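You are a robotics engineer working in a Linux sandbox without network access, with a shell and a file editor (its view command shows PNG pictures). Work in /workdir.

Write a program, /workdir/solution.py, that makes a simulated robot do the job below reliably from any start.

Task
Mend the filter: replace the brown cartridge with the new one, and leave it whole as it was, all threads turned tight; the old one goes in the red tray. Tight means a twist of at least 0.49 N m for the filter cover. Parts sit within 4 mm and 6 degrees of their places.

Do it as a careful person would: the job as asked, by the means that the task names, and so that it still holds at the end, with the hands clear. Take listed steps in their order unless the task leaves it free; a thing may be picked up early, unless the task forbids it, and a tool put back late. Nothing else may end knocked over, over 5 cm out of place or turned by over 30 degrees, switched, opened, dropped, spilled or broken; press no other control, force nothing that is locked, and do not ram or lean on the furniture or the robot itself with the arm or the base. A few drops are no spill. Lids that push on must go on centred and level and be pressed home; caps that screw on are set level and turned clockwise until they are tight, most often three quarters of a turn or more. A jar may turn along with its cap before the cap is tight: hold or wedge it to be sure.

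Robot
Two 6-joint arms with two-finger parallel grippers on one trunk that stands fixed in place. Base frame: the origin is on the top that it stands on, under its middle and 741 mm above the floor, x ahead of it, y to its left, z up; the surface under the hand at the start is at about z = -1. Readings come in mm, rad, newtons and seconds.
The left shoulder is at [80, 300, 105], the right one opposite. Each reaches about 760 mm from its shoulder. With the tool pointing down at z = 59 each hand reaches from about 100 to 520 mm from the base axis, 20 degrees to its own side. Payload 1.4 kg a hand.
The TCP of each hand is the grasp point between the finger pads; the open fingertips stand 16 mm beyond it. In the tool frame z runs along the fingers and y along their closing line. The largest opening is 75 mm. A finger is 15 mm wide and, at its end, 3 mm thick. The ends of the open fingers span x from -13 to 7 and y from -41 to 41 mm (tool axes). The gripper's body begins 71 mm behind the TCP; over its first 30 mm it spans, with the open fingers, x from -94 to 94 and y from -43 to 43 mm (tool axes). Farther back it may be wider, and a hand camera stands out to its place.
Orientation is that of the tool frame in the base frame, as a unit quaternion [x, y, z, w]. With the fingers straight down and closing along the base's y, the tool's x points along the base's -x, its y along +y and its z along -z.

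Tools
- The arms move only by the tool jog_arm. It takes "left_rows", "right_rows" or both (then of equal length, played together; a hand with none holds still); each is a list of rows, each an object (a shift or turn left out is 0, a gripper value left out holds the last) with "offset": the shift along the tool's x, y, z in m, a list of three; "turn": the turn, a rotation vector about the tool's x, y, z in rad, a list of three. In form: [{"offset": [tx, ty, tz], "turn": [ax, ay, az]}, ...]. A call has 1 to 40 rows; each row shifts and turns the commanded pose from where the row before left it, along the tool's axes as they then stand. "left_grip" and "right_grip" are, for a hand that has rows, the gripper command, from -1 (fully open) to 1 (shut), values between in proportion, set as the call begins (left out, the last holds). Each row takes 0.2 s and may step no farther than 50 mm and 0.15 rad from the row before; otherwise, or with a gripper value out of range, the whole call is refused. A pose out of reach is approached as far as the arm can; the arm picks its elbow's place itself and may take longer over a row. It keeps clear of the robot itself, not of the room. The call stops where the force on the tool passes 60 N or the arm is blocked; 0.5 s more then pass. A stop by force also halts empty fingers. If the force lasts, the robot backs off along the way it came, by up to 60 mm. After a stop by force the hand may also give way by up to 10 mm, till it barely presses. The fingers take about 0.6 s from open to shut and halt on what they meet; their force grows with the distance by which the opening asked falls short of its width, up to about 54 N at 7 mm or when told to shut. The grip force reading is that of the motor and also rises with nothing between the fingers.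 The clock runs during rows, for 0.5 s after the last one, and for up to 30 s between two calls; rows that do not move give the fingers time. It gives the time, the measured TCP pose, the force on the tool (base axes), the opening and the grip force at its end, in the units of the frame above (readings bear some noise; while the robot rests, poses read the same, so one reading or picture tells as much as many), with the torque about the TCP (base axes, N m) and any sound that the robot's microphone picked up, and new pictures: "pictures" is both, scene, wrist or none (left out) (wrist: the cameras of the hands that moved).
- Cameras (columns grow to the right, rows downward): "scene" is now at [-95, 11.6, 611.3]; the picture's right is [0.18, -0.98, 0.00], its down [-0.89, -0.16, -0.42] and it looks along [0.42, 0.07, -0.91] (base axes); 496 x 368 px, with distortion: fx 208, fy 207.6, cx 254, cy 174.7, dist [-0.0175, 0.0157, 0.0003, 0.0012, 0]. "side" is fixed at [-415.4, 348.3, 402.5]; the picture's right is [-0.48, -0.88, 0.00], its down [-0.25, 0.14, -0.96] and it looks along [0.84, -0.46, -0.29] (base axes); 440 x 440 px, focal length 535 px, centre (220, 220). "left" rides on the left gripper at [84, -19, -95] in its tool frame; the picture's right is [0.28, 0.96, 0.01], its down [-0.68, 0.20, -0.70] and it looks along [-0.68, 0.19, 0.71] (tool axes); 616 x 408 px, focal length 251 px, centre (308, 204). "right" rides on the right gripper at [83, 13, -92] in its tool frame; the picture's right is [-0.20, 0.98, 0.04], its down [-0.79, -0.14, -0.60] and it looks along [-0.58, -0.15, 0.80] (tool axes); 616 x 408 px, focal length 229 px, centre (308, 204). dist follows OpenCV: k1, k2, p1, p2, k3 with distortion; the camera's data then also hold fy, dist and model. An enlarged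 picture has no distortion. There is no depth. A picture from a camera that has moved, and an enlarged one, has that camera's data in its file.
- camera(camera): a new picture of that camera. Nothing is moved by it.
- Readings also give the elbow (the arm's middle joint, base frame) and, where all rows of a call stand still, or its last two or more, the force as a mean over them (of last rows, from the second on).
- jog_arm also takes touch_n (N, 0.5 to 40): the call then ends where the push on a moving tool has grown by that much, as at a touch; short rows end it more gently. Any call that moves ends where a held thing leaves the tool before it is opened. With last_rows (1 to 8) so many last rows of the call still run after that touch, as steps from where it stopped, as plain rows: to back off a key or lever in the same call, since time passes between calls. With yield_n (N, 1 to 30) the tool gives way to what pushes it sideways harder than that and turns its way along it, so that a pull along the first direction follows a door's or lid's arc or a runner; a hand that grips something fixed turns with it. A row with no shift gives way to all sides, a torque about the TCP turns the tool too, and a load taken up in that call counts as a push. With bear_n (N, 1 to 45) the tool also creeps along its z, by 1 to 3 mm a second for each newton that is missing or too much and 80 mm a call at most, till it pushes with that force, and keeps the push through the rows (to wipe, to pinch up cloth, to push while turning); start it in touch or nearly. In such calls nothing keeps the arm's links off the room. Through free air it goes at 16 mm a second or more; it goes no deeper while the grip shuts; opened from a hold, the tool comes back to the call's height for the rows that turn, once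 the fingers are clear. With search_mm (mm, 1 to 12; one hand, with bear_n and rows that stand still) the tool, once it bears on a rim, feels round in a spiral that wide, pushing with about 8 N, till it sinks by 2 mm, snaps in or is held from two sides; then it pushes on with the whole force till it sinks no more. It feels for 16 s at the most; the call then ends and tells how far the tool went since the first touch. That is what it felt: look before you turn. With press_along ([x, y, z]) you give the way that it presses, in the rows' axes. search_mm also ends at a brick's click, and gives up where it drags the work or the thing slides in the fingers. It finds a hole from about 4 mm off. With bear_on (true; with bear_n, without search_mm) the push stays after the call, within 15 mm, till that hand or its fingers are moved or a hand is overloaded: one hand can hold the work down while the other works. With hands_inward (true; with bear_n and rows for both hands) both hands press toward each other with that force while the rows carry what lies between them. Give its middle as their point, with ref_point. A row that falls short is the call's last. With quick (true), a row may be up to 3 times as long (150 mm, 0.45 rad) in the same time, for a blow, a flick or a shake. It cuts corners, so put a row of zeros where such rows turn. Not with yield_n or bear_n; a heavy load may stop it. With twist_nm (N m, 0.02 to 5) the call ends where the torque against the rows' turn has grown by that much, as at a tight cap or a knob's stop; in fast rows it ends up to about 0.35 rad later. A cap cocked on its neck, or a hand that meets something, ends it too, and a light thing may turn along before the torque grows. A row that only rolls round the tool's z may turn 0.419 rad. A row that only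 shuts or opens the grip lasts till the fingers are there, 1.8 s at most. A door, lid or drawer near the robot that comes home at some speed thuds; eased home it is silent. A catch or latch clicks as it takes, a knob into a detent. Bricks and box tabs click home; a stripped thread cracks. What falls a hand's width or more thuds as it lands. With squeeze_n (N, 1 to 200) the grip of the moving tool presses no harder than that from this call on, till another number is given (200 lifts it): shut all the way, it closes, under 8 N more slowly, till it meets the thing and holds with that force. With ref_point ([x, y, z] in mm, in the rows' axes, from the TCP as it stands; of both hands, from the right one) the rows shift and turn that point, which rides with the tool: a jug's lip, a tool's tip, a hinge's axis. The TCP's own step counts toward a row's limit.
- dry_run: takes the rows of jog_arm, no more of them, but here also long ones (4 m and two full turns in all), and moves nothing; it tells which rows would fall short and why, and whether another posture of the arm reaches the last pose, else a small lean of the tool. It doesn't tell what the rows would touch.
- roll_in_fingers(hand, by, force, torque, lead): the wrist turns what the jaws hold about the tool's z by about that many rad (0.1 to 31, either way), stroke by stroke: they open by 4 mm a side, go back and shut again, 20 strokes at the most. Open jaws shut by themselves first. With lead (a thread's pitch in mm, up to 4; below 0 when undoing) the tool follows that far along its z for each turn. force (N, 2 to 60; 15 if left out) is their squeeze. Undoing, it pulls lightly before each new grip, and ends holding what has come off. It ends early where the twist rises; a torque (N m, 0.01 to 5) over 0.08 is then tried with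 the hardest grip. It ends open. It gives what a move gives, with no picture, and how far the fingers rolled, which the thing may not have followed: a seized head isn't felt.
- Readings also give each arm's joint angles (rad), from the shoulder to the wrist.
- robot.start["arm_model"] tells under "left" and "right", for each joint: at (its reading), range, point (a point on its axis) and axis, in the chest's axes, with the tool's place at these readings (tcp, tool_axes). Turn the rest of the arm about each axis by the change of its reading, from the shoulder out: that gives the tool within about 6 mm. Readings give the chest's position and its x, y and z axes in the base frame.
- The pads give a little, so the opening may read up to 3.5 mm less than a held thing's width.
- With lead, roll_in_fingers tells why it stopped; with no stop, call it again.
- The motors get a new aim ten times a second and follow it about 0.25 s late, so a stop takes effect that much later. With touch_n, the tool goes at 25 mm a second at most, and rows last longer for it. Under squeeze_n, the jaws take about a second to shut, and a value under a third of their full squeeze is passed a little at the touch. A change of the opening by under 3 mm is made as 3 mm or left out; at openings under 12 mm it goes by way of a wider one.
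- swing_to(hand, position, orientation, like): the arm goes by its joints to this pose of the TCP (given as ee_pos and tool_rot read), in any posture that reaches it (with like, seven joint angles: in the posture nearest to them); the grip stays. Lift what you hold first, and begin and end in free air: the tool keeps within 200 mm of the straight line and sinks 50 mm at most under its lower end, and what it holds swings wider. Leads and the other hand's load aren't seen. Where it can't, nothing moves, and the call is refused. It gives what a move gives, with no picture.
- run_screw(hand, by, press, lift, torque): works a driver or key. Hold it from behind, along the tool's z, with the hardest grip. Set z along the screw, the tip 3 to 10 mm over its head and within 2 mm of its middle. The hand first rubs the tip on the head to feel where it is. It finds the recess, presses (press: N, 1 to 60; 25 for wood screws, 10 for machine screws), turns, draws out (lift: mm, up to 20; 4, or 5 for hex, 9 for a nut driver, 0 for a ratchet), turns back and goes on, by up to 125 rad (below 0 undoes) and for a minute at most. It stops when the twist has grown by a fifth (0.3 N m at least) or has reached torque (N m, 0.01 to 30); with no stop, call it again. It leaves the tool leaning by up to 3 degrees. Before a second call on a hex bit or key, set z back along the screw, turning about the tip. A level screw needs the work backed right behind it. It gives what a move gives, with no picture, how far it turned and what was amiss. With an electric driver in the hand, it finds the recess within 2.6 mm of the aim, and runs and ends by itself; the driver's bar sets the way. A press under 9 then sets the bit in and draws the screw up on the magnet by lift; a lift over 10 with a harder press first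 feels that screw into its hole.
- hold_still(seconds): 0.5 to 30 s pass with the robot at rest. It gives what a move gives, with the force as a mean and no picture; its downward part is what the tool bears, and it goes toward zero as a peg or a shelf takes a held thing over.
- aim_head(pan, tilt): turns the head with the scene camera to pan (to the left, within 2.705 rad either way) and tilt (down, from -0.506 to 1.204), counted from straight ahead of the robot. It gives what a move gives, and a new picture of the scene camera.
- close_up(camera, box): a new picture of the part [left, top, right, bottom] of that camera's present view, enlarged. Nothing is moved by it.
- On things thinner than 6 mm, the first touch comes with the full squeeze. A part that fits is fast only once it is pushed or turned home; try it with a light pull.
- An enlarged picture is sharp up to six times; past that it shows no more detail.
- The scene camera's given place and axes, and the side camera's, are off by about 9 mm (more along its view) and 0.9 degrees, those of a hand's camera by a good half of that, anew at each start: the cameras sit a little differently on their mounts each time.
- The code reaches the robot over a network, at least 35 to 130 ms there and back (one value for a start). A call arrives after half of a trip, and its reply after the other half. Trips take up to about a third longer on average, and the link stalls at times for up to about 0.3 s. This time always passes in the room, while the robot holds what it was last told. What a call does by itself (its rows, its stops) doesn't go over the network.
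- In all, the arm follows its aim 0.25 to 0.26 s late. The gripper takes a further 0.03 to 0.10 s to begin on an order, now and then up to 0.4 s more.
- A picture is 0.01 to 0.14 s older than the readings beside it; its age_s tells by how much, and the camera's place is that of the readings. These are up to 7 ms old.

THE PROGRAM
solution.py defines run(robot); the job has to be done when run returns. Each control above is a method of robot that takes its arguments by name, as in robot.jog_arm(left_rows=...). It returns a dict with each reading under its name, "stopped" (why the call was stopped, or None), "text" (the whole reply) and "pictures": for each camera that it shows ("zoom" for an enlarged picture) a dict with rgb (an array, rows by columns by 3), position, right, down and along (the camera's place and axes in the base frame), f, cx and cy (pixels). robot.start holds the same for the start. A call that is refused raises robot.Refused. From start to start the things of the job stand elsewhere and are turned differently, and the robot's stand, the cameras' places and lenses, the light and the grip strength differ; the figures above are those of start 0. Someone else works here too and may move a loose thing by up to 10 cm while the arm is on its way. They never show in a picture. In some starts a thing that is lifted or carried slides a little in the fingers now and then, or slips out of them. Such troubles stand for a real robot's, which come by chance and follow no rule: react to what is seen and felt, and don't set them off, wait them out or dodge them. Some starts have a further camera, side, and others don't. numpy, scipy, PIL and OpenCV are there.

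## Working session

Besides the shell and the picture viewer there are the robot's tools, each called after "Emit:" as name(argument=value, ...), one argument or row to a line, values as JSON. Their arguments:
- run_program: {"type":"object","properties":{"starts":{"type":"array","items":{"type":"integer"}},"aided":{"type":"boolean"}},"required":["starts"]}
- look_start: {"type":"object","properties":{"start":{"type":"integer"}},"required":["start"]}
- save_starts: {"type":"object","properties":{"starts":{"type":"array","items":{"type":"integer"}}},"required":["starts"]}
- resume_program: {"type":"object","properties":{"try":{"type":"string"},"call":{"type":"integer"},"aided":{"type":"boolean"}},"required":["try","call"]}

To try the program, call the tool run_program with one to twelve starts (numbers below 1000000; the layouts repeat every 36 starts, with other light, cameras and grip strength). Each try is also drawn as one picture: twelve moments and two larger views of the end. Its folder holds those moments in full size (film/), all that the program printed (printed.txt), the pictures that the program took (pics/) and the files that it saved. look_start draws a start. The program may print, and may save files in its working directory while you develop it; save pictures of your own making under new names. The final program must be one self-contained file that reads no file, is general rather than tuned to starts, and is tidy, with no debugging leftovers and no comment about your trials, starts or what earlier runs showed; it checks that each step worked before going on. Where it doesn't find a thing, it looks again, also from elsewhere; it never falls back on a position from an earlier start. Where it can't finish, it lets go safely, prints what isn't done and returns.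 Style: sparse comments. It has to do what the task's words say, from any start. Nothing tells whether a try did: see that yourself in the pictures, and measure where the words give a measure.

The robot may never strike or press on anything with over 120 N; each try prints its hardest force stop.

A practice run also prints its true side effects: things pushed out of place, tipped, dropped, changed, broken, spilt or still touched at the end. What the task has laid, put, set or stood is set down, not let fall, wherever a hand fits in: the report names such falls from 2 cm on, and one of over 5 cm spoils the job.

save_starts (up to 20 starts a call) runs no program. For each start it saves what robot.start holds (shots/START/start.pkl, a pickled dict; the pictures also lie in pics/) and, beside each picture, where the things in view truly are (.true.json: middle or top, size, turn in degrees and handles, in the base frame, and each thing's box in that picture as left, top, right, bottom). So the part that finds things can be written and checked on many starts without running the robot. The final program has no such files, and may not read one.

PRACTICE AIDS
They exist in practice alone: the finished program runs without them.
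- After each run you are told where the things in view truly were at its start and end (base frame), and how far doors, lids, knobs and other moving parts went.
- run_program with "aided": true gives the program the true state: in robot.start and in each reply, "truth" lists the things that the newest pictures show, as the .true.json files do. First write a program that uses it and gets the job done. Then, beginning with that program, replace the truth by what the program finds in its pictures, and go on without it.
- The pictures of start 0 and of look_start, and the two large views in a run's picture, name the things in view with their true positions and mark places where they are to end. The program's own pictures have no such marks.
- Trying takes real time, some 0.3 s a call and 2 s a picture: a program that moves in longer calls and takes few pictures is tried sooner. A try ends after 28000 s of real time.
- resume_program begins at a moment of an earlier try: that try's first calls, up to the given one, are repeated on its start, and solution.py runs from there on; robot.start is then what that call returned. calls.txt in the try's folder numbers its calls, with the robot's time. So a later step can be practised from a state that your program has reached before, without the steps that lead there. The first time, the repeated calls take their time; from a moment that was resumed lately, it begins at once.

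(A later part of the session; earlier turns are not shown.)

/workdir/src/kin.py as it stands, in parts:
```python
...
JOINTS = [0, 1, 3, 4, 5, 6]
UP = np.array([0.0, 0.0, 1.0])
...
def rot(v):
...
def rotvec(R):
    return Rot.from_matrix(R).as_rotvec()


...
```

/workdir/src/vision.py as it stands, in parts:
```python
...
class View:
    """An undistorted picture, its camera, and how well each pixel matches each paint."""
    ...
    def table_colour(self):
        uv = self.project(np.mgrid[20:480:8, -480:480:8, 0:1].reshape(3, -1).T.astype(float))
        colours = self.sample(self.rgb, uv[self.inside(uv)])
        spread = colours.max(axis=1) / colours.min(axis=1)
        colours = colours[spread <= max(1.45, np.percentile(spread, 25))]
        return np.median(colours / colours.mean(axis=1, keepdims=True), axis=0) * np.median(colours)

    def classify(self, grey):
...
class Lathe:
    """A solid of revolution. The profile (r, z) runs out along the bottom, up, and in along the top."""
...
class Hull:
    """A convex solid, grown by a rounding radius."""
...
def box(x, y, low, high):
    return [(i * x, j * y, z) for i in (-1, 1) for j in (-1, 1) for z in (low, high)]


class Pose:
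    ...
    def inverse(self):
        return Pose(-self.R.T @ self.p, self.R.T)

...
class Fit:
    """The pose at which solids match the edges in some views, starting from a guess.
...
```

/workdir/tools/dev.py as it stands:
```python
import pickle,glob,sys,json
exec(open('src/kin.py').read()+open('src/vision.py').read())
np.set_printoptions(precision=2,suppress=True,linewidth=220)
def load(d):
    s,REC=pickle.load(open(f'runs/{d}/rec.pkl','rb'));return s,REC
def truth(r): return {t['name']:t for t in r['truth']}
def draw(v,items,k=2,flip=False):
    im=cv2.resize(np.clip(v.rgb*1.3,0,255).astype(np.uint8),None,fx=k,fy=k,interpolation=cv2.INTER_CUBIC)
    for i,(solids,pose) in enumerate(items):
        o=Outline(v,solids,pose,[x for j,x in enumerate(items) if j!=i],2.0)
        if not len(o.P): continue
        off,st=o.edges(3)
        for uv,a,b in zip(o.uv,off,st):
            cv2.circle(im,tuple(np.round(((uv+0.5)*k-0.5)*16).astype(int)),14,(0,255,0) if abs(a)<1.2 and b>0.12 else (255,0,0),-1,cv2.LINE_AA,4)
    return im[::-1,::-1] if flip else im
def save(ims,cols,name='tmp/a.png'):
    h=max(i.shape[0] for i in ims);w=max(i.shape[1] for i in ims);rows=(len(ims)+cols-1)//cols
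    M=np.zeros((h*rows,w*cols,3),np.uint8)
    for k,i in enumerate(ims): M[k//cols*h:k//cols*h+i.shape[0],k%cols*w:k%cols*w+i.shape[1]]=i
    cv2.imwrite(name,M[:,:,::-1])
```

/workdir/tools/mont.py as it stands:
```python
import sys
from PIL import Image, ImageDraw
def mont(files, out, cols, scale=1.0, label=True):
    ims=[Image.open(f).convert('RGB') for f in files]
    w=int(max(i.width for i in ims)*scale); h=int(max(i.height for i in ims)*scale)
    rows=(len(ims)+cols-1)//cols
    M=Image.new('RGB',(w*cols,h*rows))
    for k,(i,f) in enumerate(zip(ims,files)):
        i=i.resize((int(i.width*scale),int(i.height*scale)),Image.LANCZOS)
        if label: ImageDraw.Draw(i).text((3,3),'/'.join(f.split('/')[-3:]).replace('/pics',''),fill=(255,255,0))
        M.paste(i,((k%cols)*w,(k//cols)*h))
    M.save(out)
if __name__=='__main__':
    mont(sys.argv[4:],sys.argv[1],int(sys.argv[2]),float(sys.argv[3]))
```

```bash
cd /workdir && python3 tools/mont.py tmp/a.png 2 1.3 start0/pics/000_scene.png start0/pics/000_side.png start0/pics/000_left.png start0/pics/000_right.png && cat tmp/e6.py tmp/e5.py tmp/e4.py && ls runs/009_start1 runs/009_start1/pics && cat shots/0/pics/*scene.true.json | head -c 2500
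```

```text
def main(b):
    L,Rt,S=arms(b);t=b.T['filter cover'];c=np.array(t['centre']);c[2]=b.T['red tray']['foot_top_z'][0]
    park={'left':(np.array([300,330,280.]),aim(0.1,0.8)),'right':(np.array([300,-330,280.]),aim(-0.1,0.8))}
    for A in (L,Rt): travel(A,[(A.cp+[-50,0,50],aim(0,0.25)),park[A.h]],pictures='wrist')
    b.call('camera',camera='scene')
    zoom(b,S['scene'],'scene',c+[0,0,95],100)
    zoom(b,S['scene'],'scene',b.T['cartridge']['centre'],80)
    for A in (L,Rt):
        rad=np.arctan2(*(c-A.base)[1::-1])
        for daz,lean,back,z in ((0,35,60,240),(0,55,110,220),(40,45,70,235),(20,25,100,185),(-40,45,70,235),(-20,30,110,190),(0,45,150,200)):
            az=rad+np.radians(daz);p=c+[-back*np.cos(az),-back*np.sin(az),z]
            while A.C.margin(A.C.ik(p,aim(az,np.radians(lean)),A.q()))<0.05 and lean<70: lean+=5
            if lean>=70: continue
            try: travel(A,[(p,aim(az,np.radians(lean)))],still=2,pictures='wrist')
            except AssertionError: A.cp,A.cR=A.pose()
        travel(A,[park[A.h]])
def main(b):
    L,Rt,S=arms(b);c=np.array([306,-27,110.])
    R0=L.cR;p0=np.array([311,-19,200.])
    L.go([(p0+[0,0,135],R0)]);L.settle(p0+[0,0,130],R0,2);log(b.tr('filter cover'))
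    pc,Rc=L.cp,L.cR
    for dz in (40,80,110,125,140):
        L.go([(pc-[0,0,dz],Rc)],mm=8);log(b.tr('filter cover'))
    lean=np.radians(50)
    def gp(az,dz=0):
        return np.array([c[0]-4*np.cos(az),c[1]-4*np.sin(az),top-1+dz]),aim(az,lean)
    park={'left':(np.array([300,200,260.]),aim(-0.5,0.7)),'right':(np.array([300,-230,260.]),aim(0.4,0.7))}
    az=np.radians(-44)
    for k in range(18):
        A=(L,Rt)[k%2]; end=np.radians((-90,0)[k%2])
        top=b.T['filter cover']['foot_top_z'][1]+(0,4)[k%2]
        if k:
            travel(A,[gp(az,40),gp(az)],tag='above')
            A.go([],still=3,grip=1,tag='grip')
        p0,R0=A.pose()
        low=b.T['filter cover']['foot_top_z'][0]<=30
        n=9 if low else 1; tight=0
        for j in range(n+8*low):
            if j>=n and not tight: break
            r=A.go([(c+rot(UP*a)@(p0-c)+[0,0,-6],rot(UP*a)@R0) for a in np.linspace((end-az)*j/n,(end-az)*(j+1)/n,18//n+1)[1:]],tag='turn')
            log(b.tr('filter cover'))
            if r[A.h+'_torque'][2]>0.5: tight+=1
        if tight: break
        p0,R0=A.pose()
        if k<5:
            A.go([(p0+[0,0,14],R0)],tag='pull',still=2);log(b.tr('filter cover'))
            A.go([(p0-[0,0,8],R0)],tag='back')
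        A.go([(p0,R0)],still=2,grip=-0.3,tag='open')
        travel(A,[(p0+[0,0,40],R0),park[A.h]])
        az=np.radians(b.T['filter cover']['yaw']); mid=np.radians((90,0)[k%2]); az=(az-mid+np.pi/2)%np.pi-np.pi/2+mid
def main(b):
    L,R,S=arms(b);c=np.array([306,-27,-1.])
    L.go([(np.array([400,150,365.]),rot(UP*0.35)@L.cR)]);log(b.tr('filter cover'))
    az=np.radians(48);Rg=aim(az,np.radians(35));u=np.array([np.cos(az),np.sin(az),0])
    off=np.array([0,5,5])
    p=np.array([303,-26,165.])-6*u+off
    travel(R,[(p+[0,0,40],Rg),(p+[0,0,6],Rg)],grip=-0.3);R.settle(p,Rg,2)
    R.go([],still=3,grip=1,squeeze_n=25,pictures='wrist');log(b.tr('yellow guide plug'),b.tr('brown cartridge'))
    zoom(b,S['side'],'side',c+[0,0,150],60)
    p0,R0=R.pose()
    R.go([(p0+[0,0,40],R0)],mm=6);log(b.tr('yellow guide plug'),b.tr('brown cartridge'))
    zoom(b,S['side'],'side',c+[0,0,170],60)
    travel(R,[(p0+[0,0,160],aim(az+0.6,np.radians(100)))])
    zoom(b,S['side'],'side',p0+[0,0,160],60)
    travel(R,[(np.array([200,-100,200]),R0),(np.array([200,-100,60]),R0)])
    for k in range(6):
        R.go([(np.array([200,-100,45-4*k]),R0)],mm=6);log(b.tr('yellow guide plug'))
    R.go([],still=3,grip=-0.3);
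    R.go([(np.array([200,-100,120]),R0)],pictures='both');log(b.tr('yellow guide plug'))
    Rg=aim(az,np.radians(45))
    p=np.array([304,-26,130.])-6*u+off
    travel(R,[(np.array([200,-100,200]),R0),(p+[0,0,60],Rg),(p+[0,0,6],Rg)],grip=-1);R.settle(p,Rg,2)
    R.go([],still=3,grip=1,squeeze_n=200,pictures='wrist');log(b.tr('brown cartridge'))
    zoom(b,S['side'],'side',c+[0,0,130],80)
    p0,R0=R.pose()
    R.go([(p0+[0,0,80],R0)],mm=8);log(b.tr('brown cartridge'))
    R.go([(p0+[40,-100,80],R0)],pictures='wrist');log(b.tr('brown cartridge'))
    zoom(b,S['scene'],'scene',c+[0,0,30],60)
    for d in ([0,0,0],[5,0,0],[0,7,0],[-8,0,0]):
        R.go([(p0+[0,0,80],R0),(p0+d+[0,0,40],R0)]);R.settle(p0+d+[0,0,35],R0,2);log(b.tr('brown cartridge'))
        pc,Rc=R.cp,R.cR
        for dz in (20,35,50,60):
            R.go([(pc-[0,0,dz],Rc)],mm=6);log(b.tr('brown cartridge'))
runs/009_start1:
calls.txt
film
film.png
log.txt
pics
printed.txt
rec.pkl
solution.py
st.pkl

runs/009_start1/pics:
000_left.json
000_left.png
000_right.json
000_right.png
000_scene.json
000_scene.png
000_side.json
000_side.png
001_left.json
001_left.png
002_right.json
002_right.png
004_scene.json
004_scene.png
005_zoom.json
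005_zoom.png
006_zoom.json
006_zoom.png
007_left.json
007_left.png
008_left.json
008_left.png
009_left.json
009_left.png
011_left.json
011_left.png
012_left.json
012_left.png
014_left.json
014_left.png
015_left.json
015_left.png
018_right.json
018_right.png
019_right.json
019_right.png
021_right.json
021_right.png
022_right.json
022_right.png
023_right.json
023_right.png
025_right.json
025_right.png
026_right.json
026_right.png
{"time_s": 0.0, "things": [{"name": "cartridge", "centre": [473.0, -272.0, 61.0], "size": [55.0, 55.0, 125.0], "yaw": -99.0, "tilt": 0, "foot_top_z": [-1.0, 124.0], "box": [352, 94, 386, 132]}, {"name": "yellow guide plug", "centre": [306.0, -27.0, 147.0], "size": [60.0, 60.0, 27.0], "yaw": -58.0, "tilt": 0, "foot_top_z": [134.0, 161.0]}, {"name": "filter cover", "centre": [306.0, -27.0, 110.0], "size": [99.0, 99.0, 162.0], "yaw": -58.0, "tilt": 0, "foot_top_z": [29.0, 191.0], "box": [274, 109, 312, 162]}, {"name": "brown cartridge", "centre": [306.0, -27.0, 81.0], "size": [55.0, 55.0, 125.0], "yaw": -58.0, "tilt": 0, "foot_top_z": [19.0, 144.0], "box": [281, 128, 304, 153]}, {"name": "scrap", "top": [215.0, 205.0, 3.0], "size": [146.0, 146.0], "yaw": -73.0}, {"name": "red tray", "centre": [215.0, 205.0, 16.0], "size": [160.0, 160.0, 35.0], "yaw": -73.0, "tilt": 0, "foot_top_z": [-1.0, 34.0], "box": [187, 138, 240, 188]}, {"name": "leaflet", "centre": [542.0, -39.0, 132.0], "size": [420.0, 193.0, 265.0], "yaw": -64.0, "tilt": 0, "foot_top_z": [-1.0, 264.0], "box": [237, 10, 374, 134]}]}
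```

View /workdir/tmp/a.png

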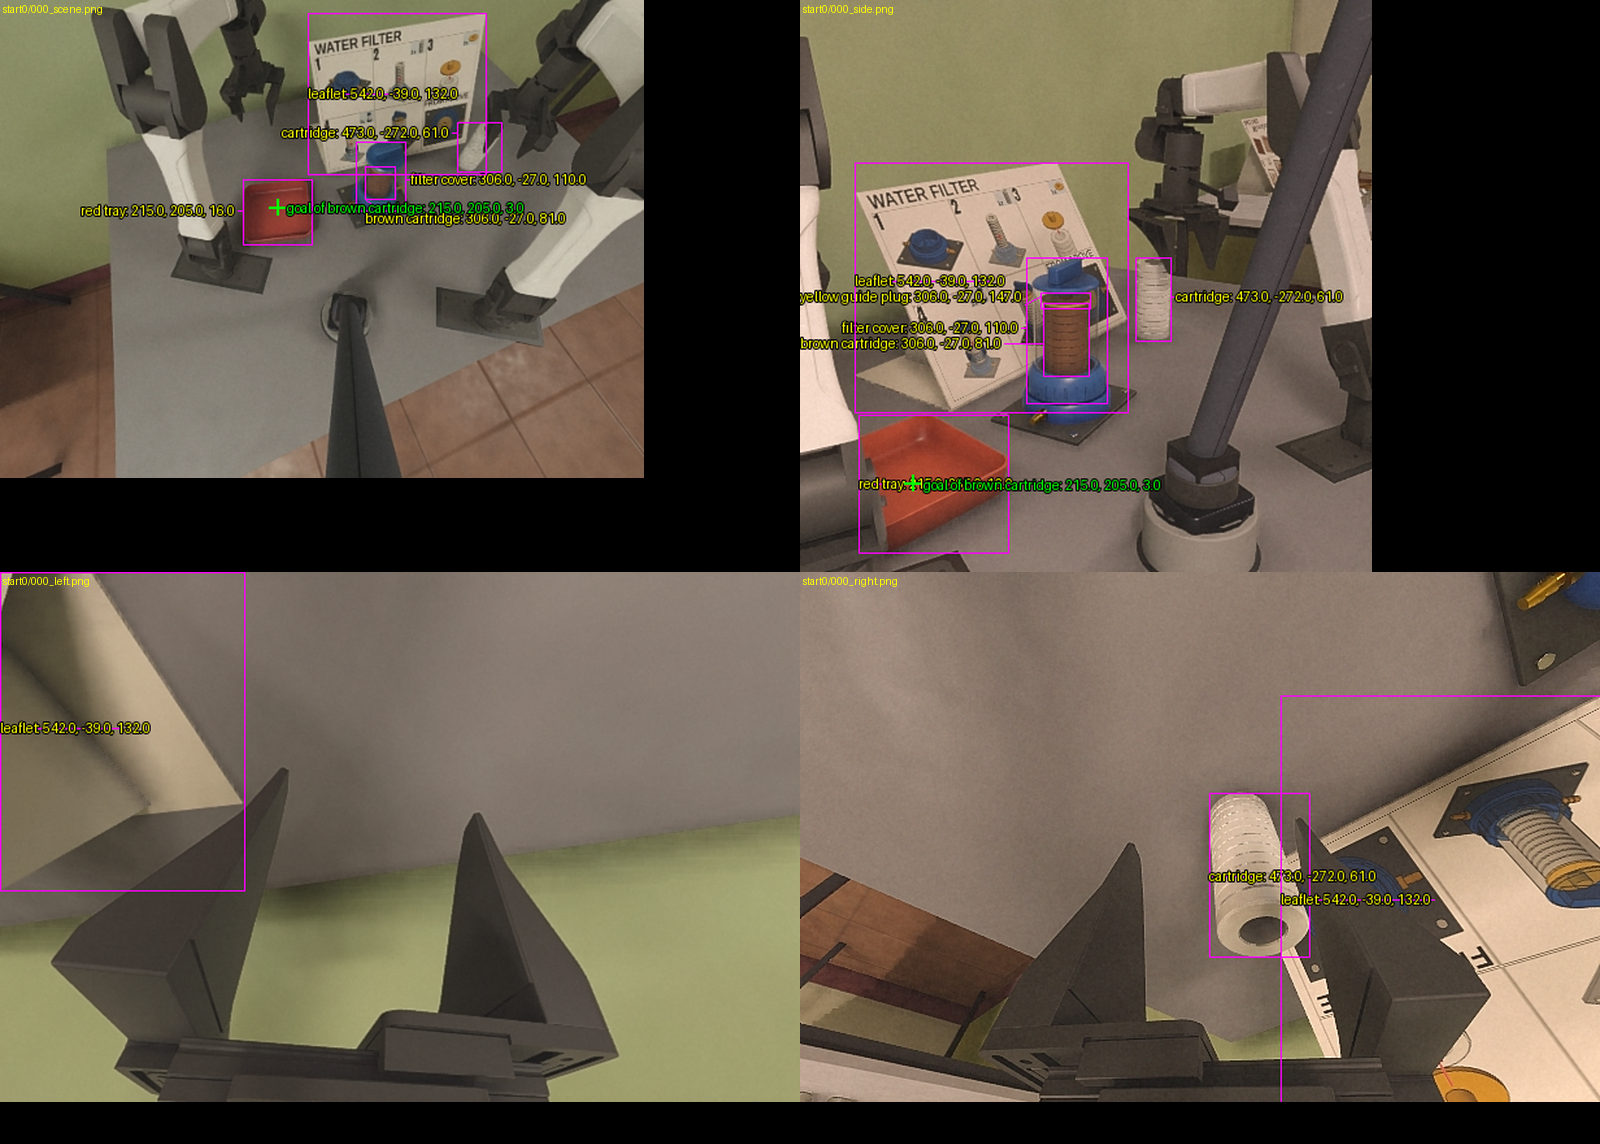

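```bash
cd /workdir && cat > src/parts.py <<'EOF'
PLATE = [Hull(box(79, 61, 1, 5), "dark", 1)]
BASE = [Lathe([(0, 6), (56, 6), (56, 24), (52.3, 30), (42.6, 30), (42.6, 41.8), (41.2, 44.4), (34.4, 44.4), (34.4, 20), (0, 20)], "blue")]
COLLAR = [Lathe([(43, 0), (49.1, 0), (49.1, 18.5), (43, 30), (36, 30), (36, 21.5), (43, 13.5)], "blue")]
CAP = [Lathe([(0, 135), (41, 135), (41, 137), (38, 140), (0, 140)], "blue")]
HANDLE = [Hull(box(26.75, 5, 142, 158.8), "blue", 3)]
COVER = COLLAR + CAP + HANDLE
OLD = [Lathe([(14, 0), (27.5, 0), (27.5, 125), (14, 125)], "brown")]
NEW = [Lathe([(14, 0), (27.5, 0), (27.5, 125), (14, 125)], "white")]
PLUG = [Lathe([(0, 0), (9, 0), (13, 10), (30, 10), (30, 13), (9, 13), (9, 27), (0, 27)], "yellow")]
PALM = [Hull([(x, y, z) for x in (-60, 9) for y in (-70, 70) for z in (-34, -40)], "none")]


def fingers(width):
    levels = [(-5.5, 6.1, 2.8, 16), (-27.5, 7, 7.15, -11.7), (-45, 8, 16.3, -36)]
    solids = []
    for side in (-1, 1):
        rings = [[(x, side * (width / 2 + y), z) for x, y in ((a, 0), (b, 0), (b, t), (a, t / 2))] for a, b, t, z in levels]
        solids += [Hull(rings[0] + rings[1], "dark"), Hull(rings[1] + rings[2], "dark")]
    return solids
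EOF
cat > tmp/h1.py <<'EOF'
exec(open('tools/dev.py').read());exec(open('src/parts.py').read())
def up(S,z):
    return [Lathe(s.profile+[0,z],s.paint) if isinstance(s,Lathe) else Hull(s.corners+[0,0,z],s.paint,s.radius) for s in S]
S=PLATE+BASE+up(COVER,30.5)+up(OLD,20)+up(PLUG,135)
D={};ims=[]
for st in (1,2,3,6,8,9):
    s,REC=load(f'009_start{st}');T=truth(s);t=T['filter cover']
    for e in REC:
        if 'truth' in e[2]: T={**truth(e[2]),**T}
    pose=Pose([*t['centre'][:2],T['red tray']['foot_top_z'][0]],rot(UP*np.radians(t['yaw'])))
    for h in ('left','right'):
        grey=View(s['pictures'][h]).table_colour();out=[]
        for r in [s]+[e[2] for e in REC]:
            if h not in r.get('pictures',{}): continue
            v=View(r['pictures'][h]).classify(grey);Tl=Pose(r[h+'_ee_pos'],Rot.from_quat(r[h+'_tool_rot']).as_matrix())
            Ff=Fit([v],fingers(75),Tl,[5,5,5,.008,.008,.008],[0,0,0],[(PALM,Tl)],search=[15]*3)
            v.blockers=[(fingers(75)+PALM,Ff.pose)]
            F=Fit([v],S,pose,[20,20,20,.05,.05,.05],[0,0,90],search=[30]*3)
            F=Fit([v],S,F.pose,[20,20,20,.05,.05,.05],[0,0,90])
            print(st,h,np.array(r[h+'_joint angles'])[JOINTS],(Tl.inverse()@Ff.pose).p,'|',F.pose([0,0,150])-pose([0,0,150]),np.degrees(rotvec(F.pose.R@pose.R.T)),round(F.quality,2),F.count)
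            out.append(dict(q=np.array(r[h+'_joint angles'])[JOINTS],T=(Tl.p,Tl.R),cam=(v.eye,v.R),fing=(Ff.pose.p,Ff.pose.R),F=(F.pose.p,F.pose.R),info=F.information,quality=F.quality,count=F.count,true=(pose.p,pose.R)))
            if st==1: ims.append(draw(v,[(S,F.pose)],1,True))
        D[st,h]=out
pickle.dump(D,open('tmp/D.pkl','wb'));save(ims[:12],3)
EOF
python3 tmp/h1.py
```

```text
1 left [0.01 0.43 1.37 1.34 1.55 0.02] [-4.22 -5.49  3.58] | [-1.88 -3.98 -6.46] [ 0.64  1.02 -1.92] 0.87 149
1 left [-0.13 -0.51  1.7   1.16  1.56 -0.01] [-4.5  -5.56  3.11] | [0. 0. 0.] [0. 0. 0.] 0.0 0
1 left [ 0.6  -0.32  1.7   1.15  1.55 -0.01] [-4.35 -5.63  3.35] | [ 4.7  -9.74 -2.45] [ 1.27  0.11 -1.05] 0.79 320
1 left [ 0.6  -0.83  2.19  0.84  1.56 -0.01] [-4.37 -5.25  3.26] | [  6.41 -10.12   0.73] [1.69 0.1  0.88] 0.83 308
1 left [ 1.04 -0.2   1.67  1.25  2.25  0.98] [-4.38 -5.44  3.41] | [ 9.03 -7.41  0.07] [ 0.62  0.93 -0.24] 0.92 281
1 left [ 0.82 -0.28  1.84  1.22  1.81  0.52] [-4.2  -5.45  3.29] | [  7.06 -10.78  -4.16] [ 0.39  1.04 -1.77] 0.86 755
1 left [ 0.17 -0.2   1.68  1.25  0.9  -0.98] [-4.37 -5.68  2.97] | [-0.26 -8.58 -3.44] [ 1.49 -1.1  -0.33] 0.84 286
1 left [ 0.33 -0.37  1.89  1.2   1.25 -0.57] [-4.53 -5.56  3.47] | [ -0.48 -12.2   -4.98] [ 1.73  0.07 -1.96] 0.87 745
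1 left [ 0.59 -0.84  2.15  1.06  1.54 -0.02] [-4.75 -5.58  3.24] | [  4.59 -12.41  -2.2 ] [ 1.65  0.49 -1.35] 0.84 641
1 right [0.01 0.45 1.29 1.41 1.55 0.02] [-4.16 -1.42 -4.05] | [0. 0. 0.] [0. 0. 0.] 0.0 0
1 right [-0.13 -0.5   1.69  1.16  1.53 -0.01] [-4.49 -1.5  -4.99] | [0. 0. 0.] [0. 0. 0.] 0.0 0
1 right [0.98 0.29 1.1  1.12 1.56 0.01] [-4.37 -1.41 -4.55] | [-6.91 17.45 26.02] [ 2.05  0.95 -0.9 ] 0.36 213
1 right [ 0.99 -0.21  1.91  0.51  1.57  0.01] [-4.33 -1.64 -4.76] | [-3.14 19.93 36.25] [ 2.9   1.94 -0.22] 0.5 356
1 right [ 0.72  0.33  1.11  1.16  0.97 -0.78] [-4.61 -1.53 -4.58] | [-3.33 14.69 25.94] [ 4.44  0.05 -2.18] 0.73 472
1 right [ 0.85  0.34  1.23  1.19  1.36 -0.45] [-4.06 -1.54 -4.72] | [-1.88 15.93 25.95] [ 5.02 -0.4  -3.08] 0.76 615
1 right [1.24 0.36 1.07 1.22 2.17 0.78] [-4.43 -1.44 -4.54] | [-2.6  19.76 19.57] [ 0.89 -0.35  0.16] 0.16 91
1 right [1.14 0.22 1.39 1.1  1.83 0.46] [-4.34 -1.4  -4.32] | [ 2.92 22.79 21.97] [3.28 1.86 0.36] 0.51 433
1 right [ 0.99 -0.24  1.9   0.72  1.59  0.02] [-4.59 -1.63 -4.8 ] | [-4.09 24.96 35.3 ] [ 1.02  0.5  -2.07] 0.42 398
2 left [0.01 0.44 1.28 1.42 1.55 0.02] [ 3.37 -2.64 -6.23] | [-1.42 -3.6   2.72] [-0.05  0.09  0.09] 0.76 19
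2 left [-0.13 -0.5   1.7   1.17  1.56 -0.01] [ 2.95 -2.75 -5.8 ] | [0. 0. 0.] [0. 0. 0.] 0.0 0
2 left [ 0.78 -0.03  1.5   1.1   1.55 -0.02] [ 3.06 -2.56 -6.27] | [-6.32  9.2  -0.02] [0.19 2.37 1.96] 0.8 329
2 left [ 0.78 -0.51  2.1   0.61  1.56 -0.01] [ 3.03 -2.65 -6.45] | [-4.69  7.87 -5.65] [-0.3   2.88  2.47] 0.73 237
2 left [1.11 0.04 1.48 1.13 2.2  0.85] [ 2.59 -1.88 -4.13] | [-5.65  4.85 -0.8 ] [-0.56  1.64  0.38] 0.89 243
2 left [0.94 0.03 1.61 1.14 1.79 0.47] [ 2.52 -2.61 -4.49] | [-2.83  9.73  1.82] [0.35 2.35 2.5 ] 0.78 646
2 left [ 0.47  0.05  1.47  1.16  0.94 -0.85] [ 2.47 -2.58 -4.85] | [-2.96 12.28 -0.15] [-0.14  2.91  0.67] 0.73 239
2 left [ 0.59 -0.07  1.7   1.09  1.3  -0.5 ] [ 2.96 -2.57 -5.94] | [-2.77 10.5   1.06] [0.45 2.55 2.28] 0.75 630
2 left [ 0.78 -0.53  2.08  0.83  1.55 -0.01] [ 3.19 -2.89 -5.77] | [-3.94 10.51 -5.09] [0.15 2.96 2.14] 0.74 519
2 right [0.01 0.06 1.73 1.32 1.55 0.02] [0.41 1.51 3.59] | [ -8.81   4.72 -11.1 ] [-0.95 -0.17  1.7 ] 0.91 170
2 right [-0.13 -0.5   1.74  1.16  1.57 -0.01] [0.25 1.42 3.88] | [0. 0. 0.] [0. 0. 0.] 0.0 0
2 right [ 0.81  0.01  1.46  1.09  1.56 -0.01] [0.6  1.35 3.52] | [ 4.69  4.15 -3.11] [-0.51 -0.84  1.29] 0.84 435
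2 right [ 0.81 -0.48  2.09  0.59  1.56 -0.01] [0.02 1.5  3.65] | [ 6.22  5.69 -1.17] [-0.81 -0.85 -0.23] 0.79 304
2 right [ 0.5   0.08  1.44  1.12  0.95 -0.83] [0.3  1.2  3.56] | [ 3.44  5.35 -3.43] [ 0.34 -1.3   0.12] 0.83 282
2 right [ 0.65  0.06  1.57  1.12  1.35 -0.47] [0.16 1.42 3.91] | [ 0.08  5.51 -4.  ] [-0.3  -0.71  1.82] 0.73 562
2 right [1.12 0.07 1.45 1.12 2.2  0.83] [0.35 1.32 3.48] | [ 5.91  1.83 -2.06] [-1.07 -0.21  1.05] 0.89 277
2 right [ 1.   -0.05  1.68  1.07  1.85  0.5 ] [0.49 1.54 3.74] | [ 4.62  4.26 -2.89] [-0.63 -0.21  1.58] 0.84 722
2 right [ 0.81 -0.5   2.07  0.81  1.59  0.02] [0.31 1.56 3.56] | [ 4.72  5.6  -2.3 ] [-0.87 -0.63  0.99] 0.79 620
3 left [0.01 0.43 1.33 1.39 1.55 0.02] [-3.47  5.65 -2.98] | [0. 0. 0.] [0. 0. 0.] 0.0 0
3 left [-0.14 -0.5   1.69  1.16  1.56 -0.02] [-3.74  5.54 -3.25] | [0. 0. 0.] [0. 0. 0.] 0.0 0
3 left [ 1.   -0.01  1.48  1.08  1.55 -0.01] [-3.24  5.62 -2.77] | [ 9.58 -4.42  8.81] [-0.93 -0.98 -1.62] 0.82 492
3 left [ 1.   -0.49  2.09  0.6   1.56 -0.  ] [-3.58  5.6  -3.11] | [ 8.59 -3.06 12.26] [-0.76 -1.31  0.06] 0.76 362
3 left [1.32 0.06 1.46 1.12 2.2  0.84] [-3.31  5.54 -3.11] | [5.43 2.14 8.9 ] [-0.1  -0.11 -1.38] 0.86 334
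3 left [1.16 0.04 1.58 1.12 1.79 0.47] [-3.35  5.39 -2.87] | [ 7.28 -2.01  8.5 ] [-0.67 -0.15 -1.96] 0.81 699
3 left [ 0.69  0.07  1.45  1.13  0.94 -0.84] [-3.34  5.5  -2.94] | [ 9.59 -7.64  8.97] [-1.9  -1.32 -0.53] 0.82 354
3 left [ 0.81 -0.05  1.68  1.08  1.29 -0.5 ] [-3.35  5.4  -2.86] | [ 6.5  -7.02  9.6 ] [-1.29 -1.17 -1.8 ] 0.81 687
3 left [ 1.   -0.51  2.07  0.81  1.55 -0.01] [-3.6   5.35 -2.87] | [ 7.1  -4.69 11.74] [-0.69 -1.12 -1.21] 0.82 699
3 right [0.01 0.07 1.75 1.32 1.55 0.02] [-0.5   3.55 -5.83] | [-1.32  4.61 11.15] [ 0.06 -1.31  1.38] 0.77 57
3 right [-0.13 -0.49  1.74  1.16  1.55 -0.02] [-0.91  3.36 -6.24] | [0. 0. 0.] [0. 0. 0.] 0.0 0
3 right [ 0.82 -0.33  1.74  1.15  1.56  0.01] [-0.6   3.37 -5.88] | [-6.33 16.82 17.72] [ 3.45 -1.71  0.93] 0.76 450
3 right [ 0.83 -0.84  2.2   0.84  1.58  0.01] [-0.75  3.18 -6.41] | [-9.87 12.5  25.14] [ 3.15 -1.92 -0.27] 0.68 329
3 right [ 0.39 -0.21  1.7   1.24  0.89 -0.98] [-0.54  3.3  -6.12] | [-3.24 23.88  6.65] [-0.48  0.54 -1.12] 0.36 180
3 right [ 0.61 -0.28  1.86  1.21  1.33 -0.53] [-0.48  3.29 -6.04] | [-6.8  11.11 18.78] [ 3.61 -2.13  1.02] 0.75 663
3 right [ 1.26 -0.21  1.7   1.25  2.25  0.98] [-0.48  3.24 -5.97] | [-12.18  19.34  10.21] [ 3.58  0.29 -0.4 ] 0.81 237
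3 right [ 1.11 -0.38  1.92  1.19  1.88  0.58] [-0.72  3.43 -6.22] | [-6.43 20.9  13.73] [2.82 1.36 0.39] 0.61 536
3 right [ 0.82 -0.85  2.17  1.06  1.58  0.01] [-0.53  3.24 -6.26] | [-10.44  14.88  25.46] [ 3.22 -1.49  1.62] 0.75 644
6 left [0.01 0.44 1.31 1.39 1.55 0.02] [-6.7  -0.56  5.24] | [0. 0. 0.] [0. 0. 0.] 0.0 0
6 left [-0.13 -0.51  1.71  1.16  1.56 -0.02] [-6.54 -0.12  4.89] | [0. 0. 0.] [0. 0. 0.] 0.0 0
6 left [ 1.03  0.28  1.13  1.13  1.55 -0.  ] [-6.21 -0.36  4.8 ] | [  3.28 -22.5    8.02] [-2.36 -0.61 -1.74] 0.84 652
6 left [ 1.03 -0.21  1.93  0.49  1.56  0.  ] [-6.64 -0.38  4.92] | [  0.8  -21.04  17.4 ] [-1.95 -1.03 -1.43] 0.8 594
6 left [1.29 0.33 1.12 1.15 2.17 0.78] [-6.67  0.09  4.76] | [  4.06 -17.33   6.33] [-2.18  0.99 -1.49] 0.81 445
6 left [1.16 0.32 1.28 1.15 1.78 0.44] [-6.64 -0.3   5.34] | [  3.9  -18.55   4.76] [-2.44  0.74 -1.48] 0.84 682
6 left [ 0.78  0.33  1.12  1.16  0.97 -0.78] [-6.47 -0.23  4.24] | [  0.29 -21.41  11.05] [-2.92 -1.79 -1.73] 0.82 538
6 left [ 0.88  0.21  1.41  1.09  1.32 -0.45] [-6.32 -0.52  4.74] | [ -2.68 -21.86   9.1 ] [-2.45 -1.15 -1.58] 0.84 687
6 left [ 1.02 -0.24  1.91  0.71  1.54 -0.02] [-6.42 -0.29  4.93] | [ -0.61 -22.82  15.23] [-2.02 -0.67 -1.78] 0.83 758
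6 right [0.01 0.44 1.29 1.41 1.55 0.02] [-8.08  0.68  2.09] | [ 5.99 -2.38 11.25] [0.09 0.01 0.65] 0.74 83
6 right [-0.14 -0.5   1.7   1.16  1.55 -0.02] [-8.4   0.52  1.97] | [0. 0. 0.] [0. 0. 0.] 0.0 0
6 right [ 0.61 -0.4   1.76  1.16  1.55 -0.01] [-8.01  0.72  1.94] | [ 8.27  6.89 -1.  ] [ 0.37  0.71 -0.06] 0.85 282
6 right [ 0.59 -0.93  2.21  0.91  1.54 -0.02] [-8.13  0.64  1.76] | [ 8.69  8.44 -1.4 ] [-0.39  1.38 -0.49] 0.85 292
6 right [ 0.13 -0.28  1.75  1.3   0.87 -1.04] [-8.    0.64  2.01] | [ 2.83 11.17  4.26] [ 1.52  0.71 -0.25] 0.85 326
6 right [ 0.38 -0.38  1.91  1.25  1.32 -0.55] [-7.98  0.81  2.06] | [ 4.68 10.07 -0.5 ] [0.92 1.08 0.63] 0.86 709
6 right [ 1.1  -0.27  1.74  1.31  2.26  1.04] [-7.98  0.71  1.64] | [10.53 -2.51 -0.99] [-0.26  1.23  0.04] 0.92 276
6 right [ 0.94 -0.46  1.96  1.24  1.91  0.62] [-8.15  0.62  1.82] | [10.8   1.79 -3.44] [0.04 1.62 0.38] 0.85 741
6 right [ 0.62 -0.94  2.19  1.13  1.59  0.01] [-8.    0.83  1.86] | [ 7.4   8.69 -3.51] [-0.23  1.7   0.65] 0.82 629
8 left [0.01 0.43 1.33 1.37 1.55 0.02] [-3.88 -4.46 -3.19] | [0. 0. 0.] [0. 0. 0.] 0.0 0
8 left [-0.13 -0.49  1.68  1.17  1.55 -0.01] [-3.47 -4.67 -3.06] | [0. 0. 0.] [0. 0. 0.] 0.0 0
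8 left [ 0.81 -0.07  1.55  1.09  1.55  0.  ] [-3.68 -4.54 -3.16] | [-0.92 -7.75  9.45] [-2.54  0.7   3.43] 0.82 539
8 left [ 0.8  -0.56  2.13  0.63  1.55  0.01] [-3.69 -4.55 -3.27] | [-2.34 -5.51 12.85] [-3.25  1.61  2.91] 0.76 419
8 left [1.14 0.01 1.53 1.11 2.2  0.85] [-3.51 -4.53 -3.46] | [ 2.36 -9.41  9.6 ] [-3.14 -0.28 -0.32] 0.42 196
8 left [ 0.97 -0.02  1.66  1.11  1.79  0.48] [-4.02 -4.58 -3.15] | [ 2.71 -4.12  9.58] [-2.91  0.17  3.64] 0.85 729
8 left [ 0.48  0.01  1.53  1.12  0.94 -0.86] [-3.68 -4.76 -3.12] | [-5.45 -1.11  6.98] [-0.97  1.73  2.43] 0.77 362
8 left [ 0.6  -0.12  1.75  1.09  1.28 -0.51] [-3.49 -4.7  -3.31] | [-0.39 -3.22  8.59] [-1.37  0.85  3.41] 0.85 771
8 left [ 0.8  -0.58  2.12  0.84  1.54 -0.02] [-3.59 -4.61 -3.51] | [ 1.4  -2.99 12.41] [-2.94  1.39  3.22] 0.82 737
8 right [0.01 0.45 1.29 1.42 1.55 0.02] [-2.76 -0.66 -3.04] | [0. 0. 0.] [0. 0. 0.] 0.0 0
8 right [-0.13 -0.5   1.7   1.16  1.56 -0.01] [-2.59 -0.61 -3.18] | [0. 0. 0.] [0. 0. 0.] 0.0 0
8 right [ 0.83 -0.04  1.52  1.07  1.55 -0.01] [-2.91 -0.73 -3.44] | [2.22 0.9  0.02] [-1.    0.14  1.57] 0.8 379
8 right [ 0.83 -0.52  2.12  0.6   1.55 -0.01] [-2.91 -0.28 -3.6 ] | [ 1.77  1.16 -0.66] [-1.3  -0.1   0.41] 0.75 272
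8 right [ 0.51  0.04  1.5   1.11  0.94 -0.85] [-2.73 -0.57 -3.1 ] | [1.65 0.79 0.71] [-0.27 -0.19  0.78] 0.77 258
8 right [ 0.68  0.02  1.63  1.11  1.35 -0.47] [-2.69 -0.58 -3.34] | [-0.58  2.36  0.22] [-0.71  0.38  2.13] 0.77 628
8 right [1.16 0.04 1.5  1.12 2.2  0.85] [-2.83 -0.49 -3.47] | [ 2.24 -1.67  0.92] [-1.26  0.18  0.61] 0.9 265
8 right [ 1.04 -0.08  1.72  1.08  1.85  0.5 ] [-2.82 -0.11 -3.42] | [ 3.3   0.76 -0.03] [-0.92  0.7   1.9 ] 0.85 751
8 right [ 0.84 -0.55  2.1   0.81  1.59  0.01] [-2.77 -0.56 -3.3 ] | [ 1.37  1.66 -1.32] [-1.17  0.29  1.65] 0.76 590
9 left [0.01 0.43 1.33 1.38 1.55 0.02] [-6.27 -0.3   4.45] | [0. 0. 0.] [0. 0. 0.] 0.0 0
9 left [-0.14 -0.5   1.69  1.17  1.56 -0.02] [-6.28 -0.02  4.36] | [0. 0. 0.] [0. 0. 0.] 0.0 0
9 left [ 0.9   0.32  1.06  1.15  1.55 -0.01] [-6.07 -0.17  4.34] | [  7.07 -10.38   4.5 ] [-0.76 -0.45  1.03] 0.76 382
9 left [ 0.9  -0.17  1.88  0.5   1.55 -0.01] [-6.27 -0.13  3.98] | [  8.09 -10.53  10.57] [-0.91  0.03  1.74] 0.68 318
9 left [1.16 0.38 1.03 1.19 2.16 0.77] [-6.04 -0.1   4.22] | [ 9.37 -5.17  8.35] [-1.38 -0.45  0.02] 0.74 239
9 left [1.03 0.38 1.18 1.19 1.78 0.44] [-6.18 -0.33  4.05] | [ 9.37 -6.26  5.01] [-1.03 -0.32  0.68] 0.76 632
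9 left [ 0.65  0.38  1.05  1.18  0.97 -0.77] [-6.21  0.01  4.11] | [  2.35 -10.92   3.79] [-0.46 -0.44 -0.03] 0.72 283
9 left [ 0.75  0.25  1.35  1.1   1.31 -0.45] [-6.4  -0.04  4.15] | [  3.85 -11.1    4.02] [-0.46 -0.66  0.75] 0.78 660
9 left [ 0.89 -0.21  1.88  0.7   1.55 -0.02] [-6.01 -0.13  4.11] | [ 8.97 -9.63  8.23] [-0.76 -0.07  1.27] 0.76 655
9 right [0.01 0.44 1.29 1.41 1.55 0.02] [ 2.44 -0.18 -5.2 ] | [1.44 2.52 5.8 ] [ 0.01  1.28 -1.2 ] 0.31 85
9 right [-0.14 -0.5   1.7   1.16  1.55 -0.01] [ 2.38  0.09 -5.28] | [ 11.81 -20.53  -6.26] [ 0.3   0.5  -0.01] 0.39 26
9 right [ 0.58 -0.18  1.62  1.13  1.55 -0.01] [ 2.29 -0.14 -5.05] | [-4.8  -4.17 -2.27] [ 0.67  2.31 -0.51] 0.81 492
9 right [ 0.57 -0.69  2.16  0.73  1.55 -0.01] [ 2.47 -0.08 -5.17] | [-3.67 -2.63 -6.21] [ 0.62  2.5  -0.25] 0.78 322
9 right [ 0.21 -0.1   1.61  1.18  0.92 -0.91] [ 2.18  0.02 -5.23] | [-3.55 -4.57 -0.49] [ 0.83  2.4  -1.02] 0.81 328
9 right [ 0.4  -0.14  1.74  1.17  1.34 -0.5 ] [ 2.34  0.01 -5.4 ] | [-2.81 -4.71 -0.5 ] [ 0.54  2.34 -0.5 ] 0.84 709
9 right [ 0.96 -0.1   1.6   1.18  2.23  0.9 ] [ 1.95 -0.28 -5.42] | [-3.89 -4.08 -3.68] [ 0.74  2.02 -0.06] 0.83 314
9 right [ 0.82 -0.24  1.81  1.14  1.86  0.53] [ 2.06  0.08 -5.05] | [-2.11 -6.1  -3.58] [ 0.66  2.45 -0.63] 0.86 790
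9 right [ 0.59 -0.71  2.13  0.94  1.58  0.01] [ 2.34  0.2  -5.32] | [-3.53 -4.01 -6.03] [ 0.56  2.58 -0.5 ] 0.8 682
```

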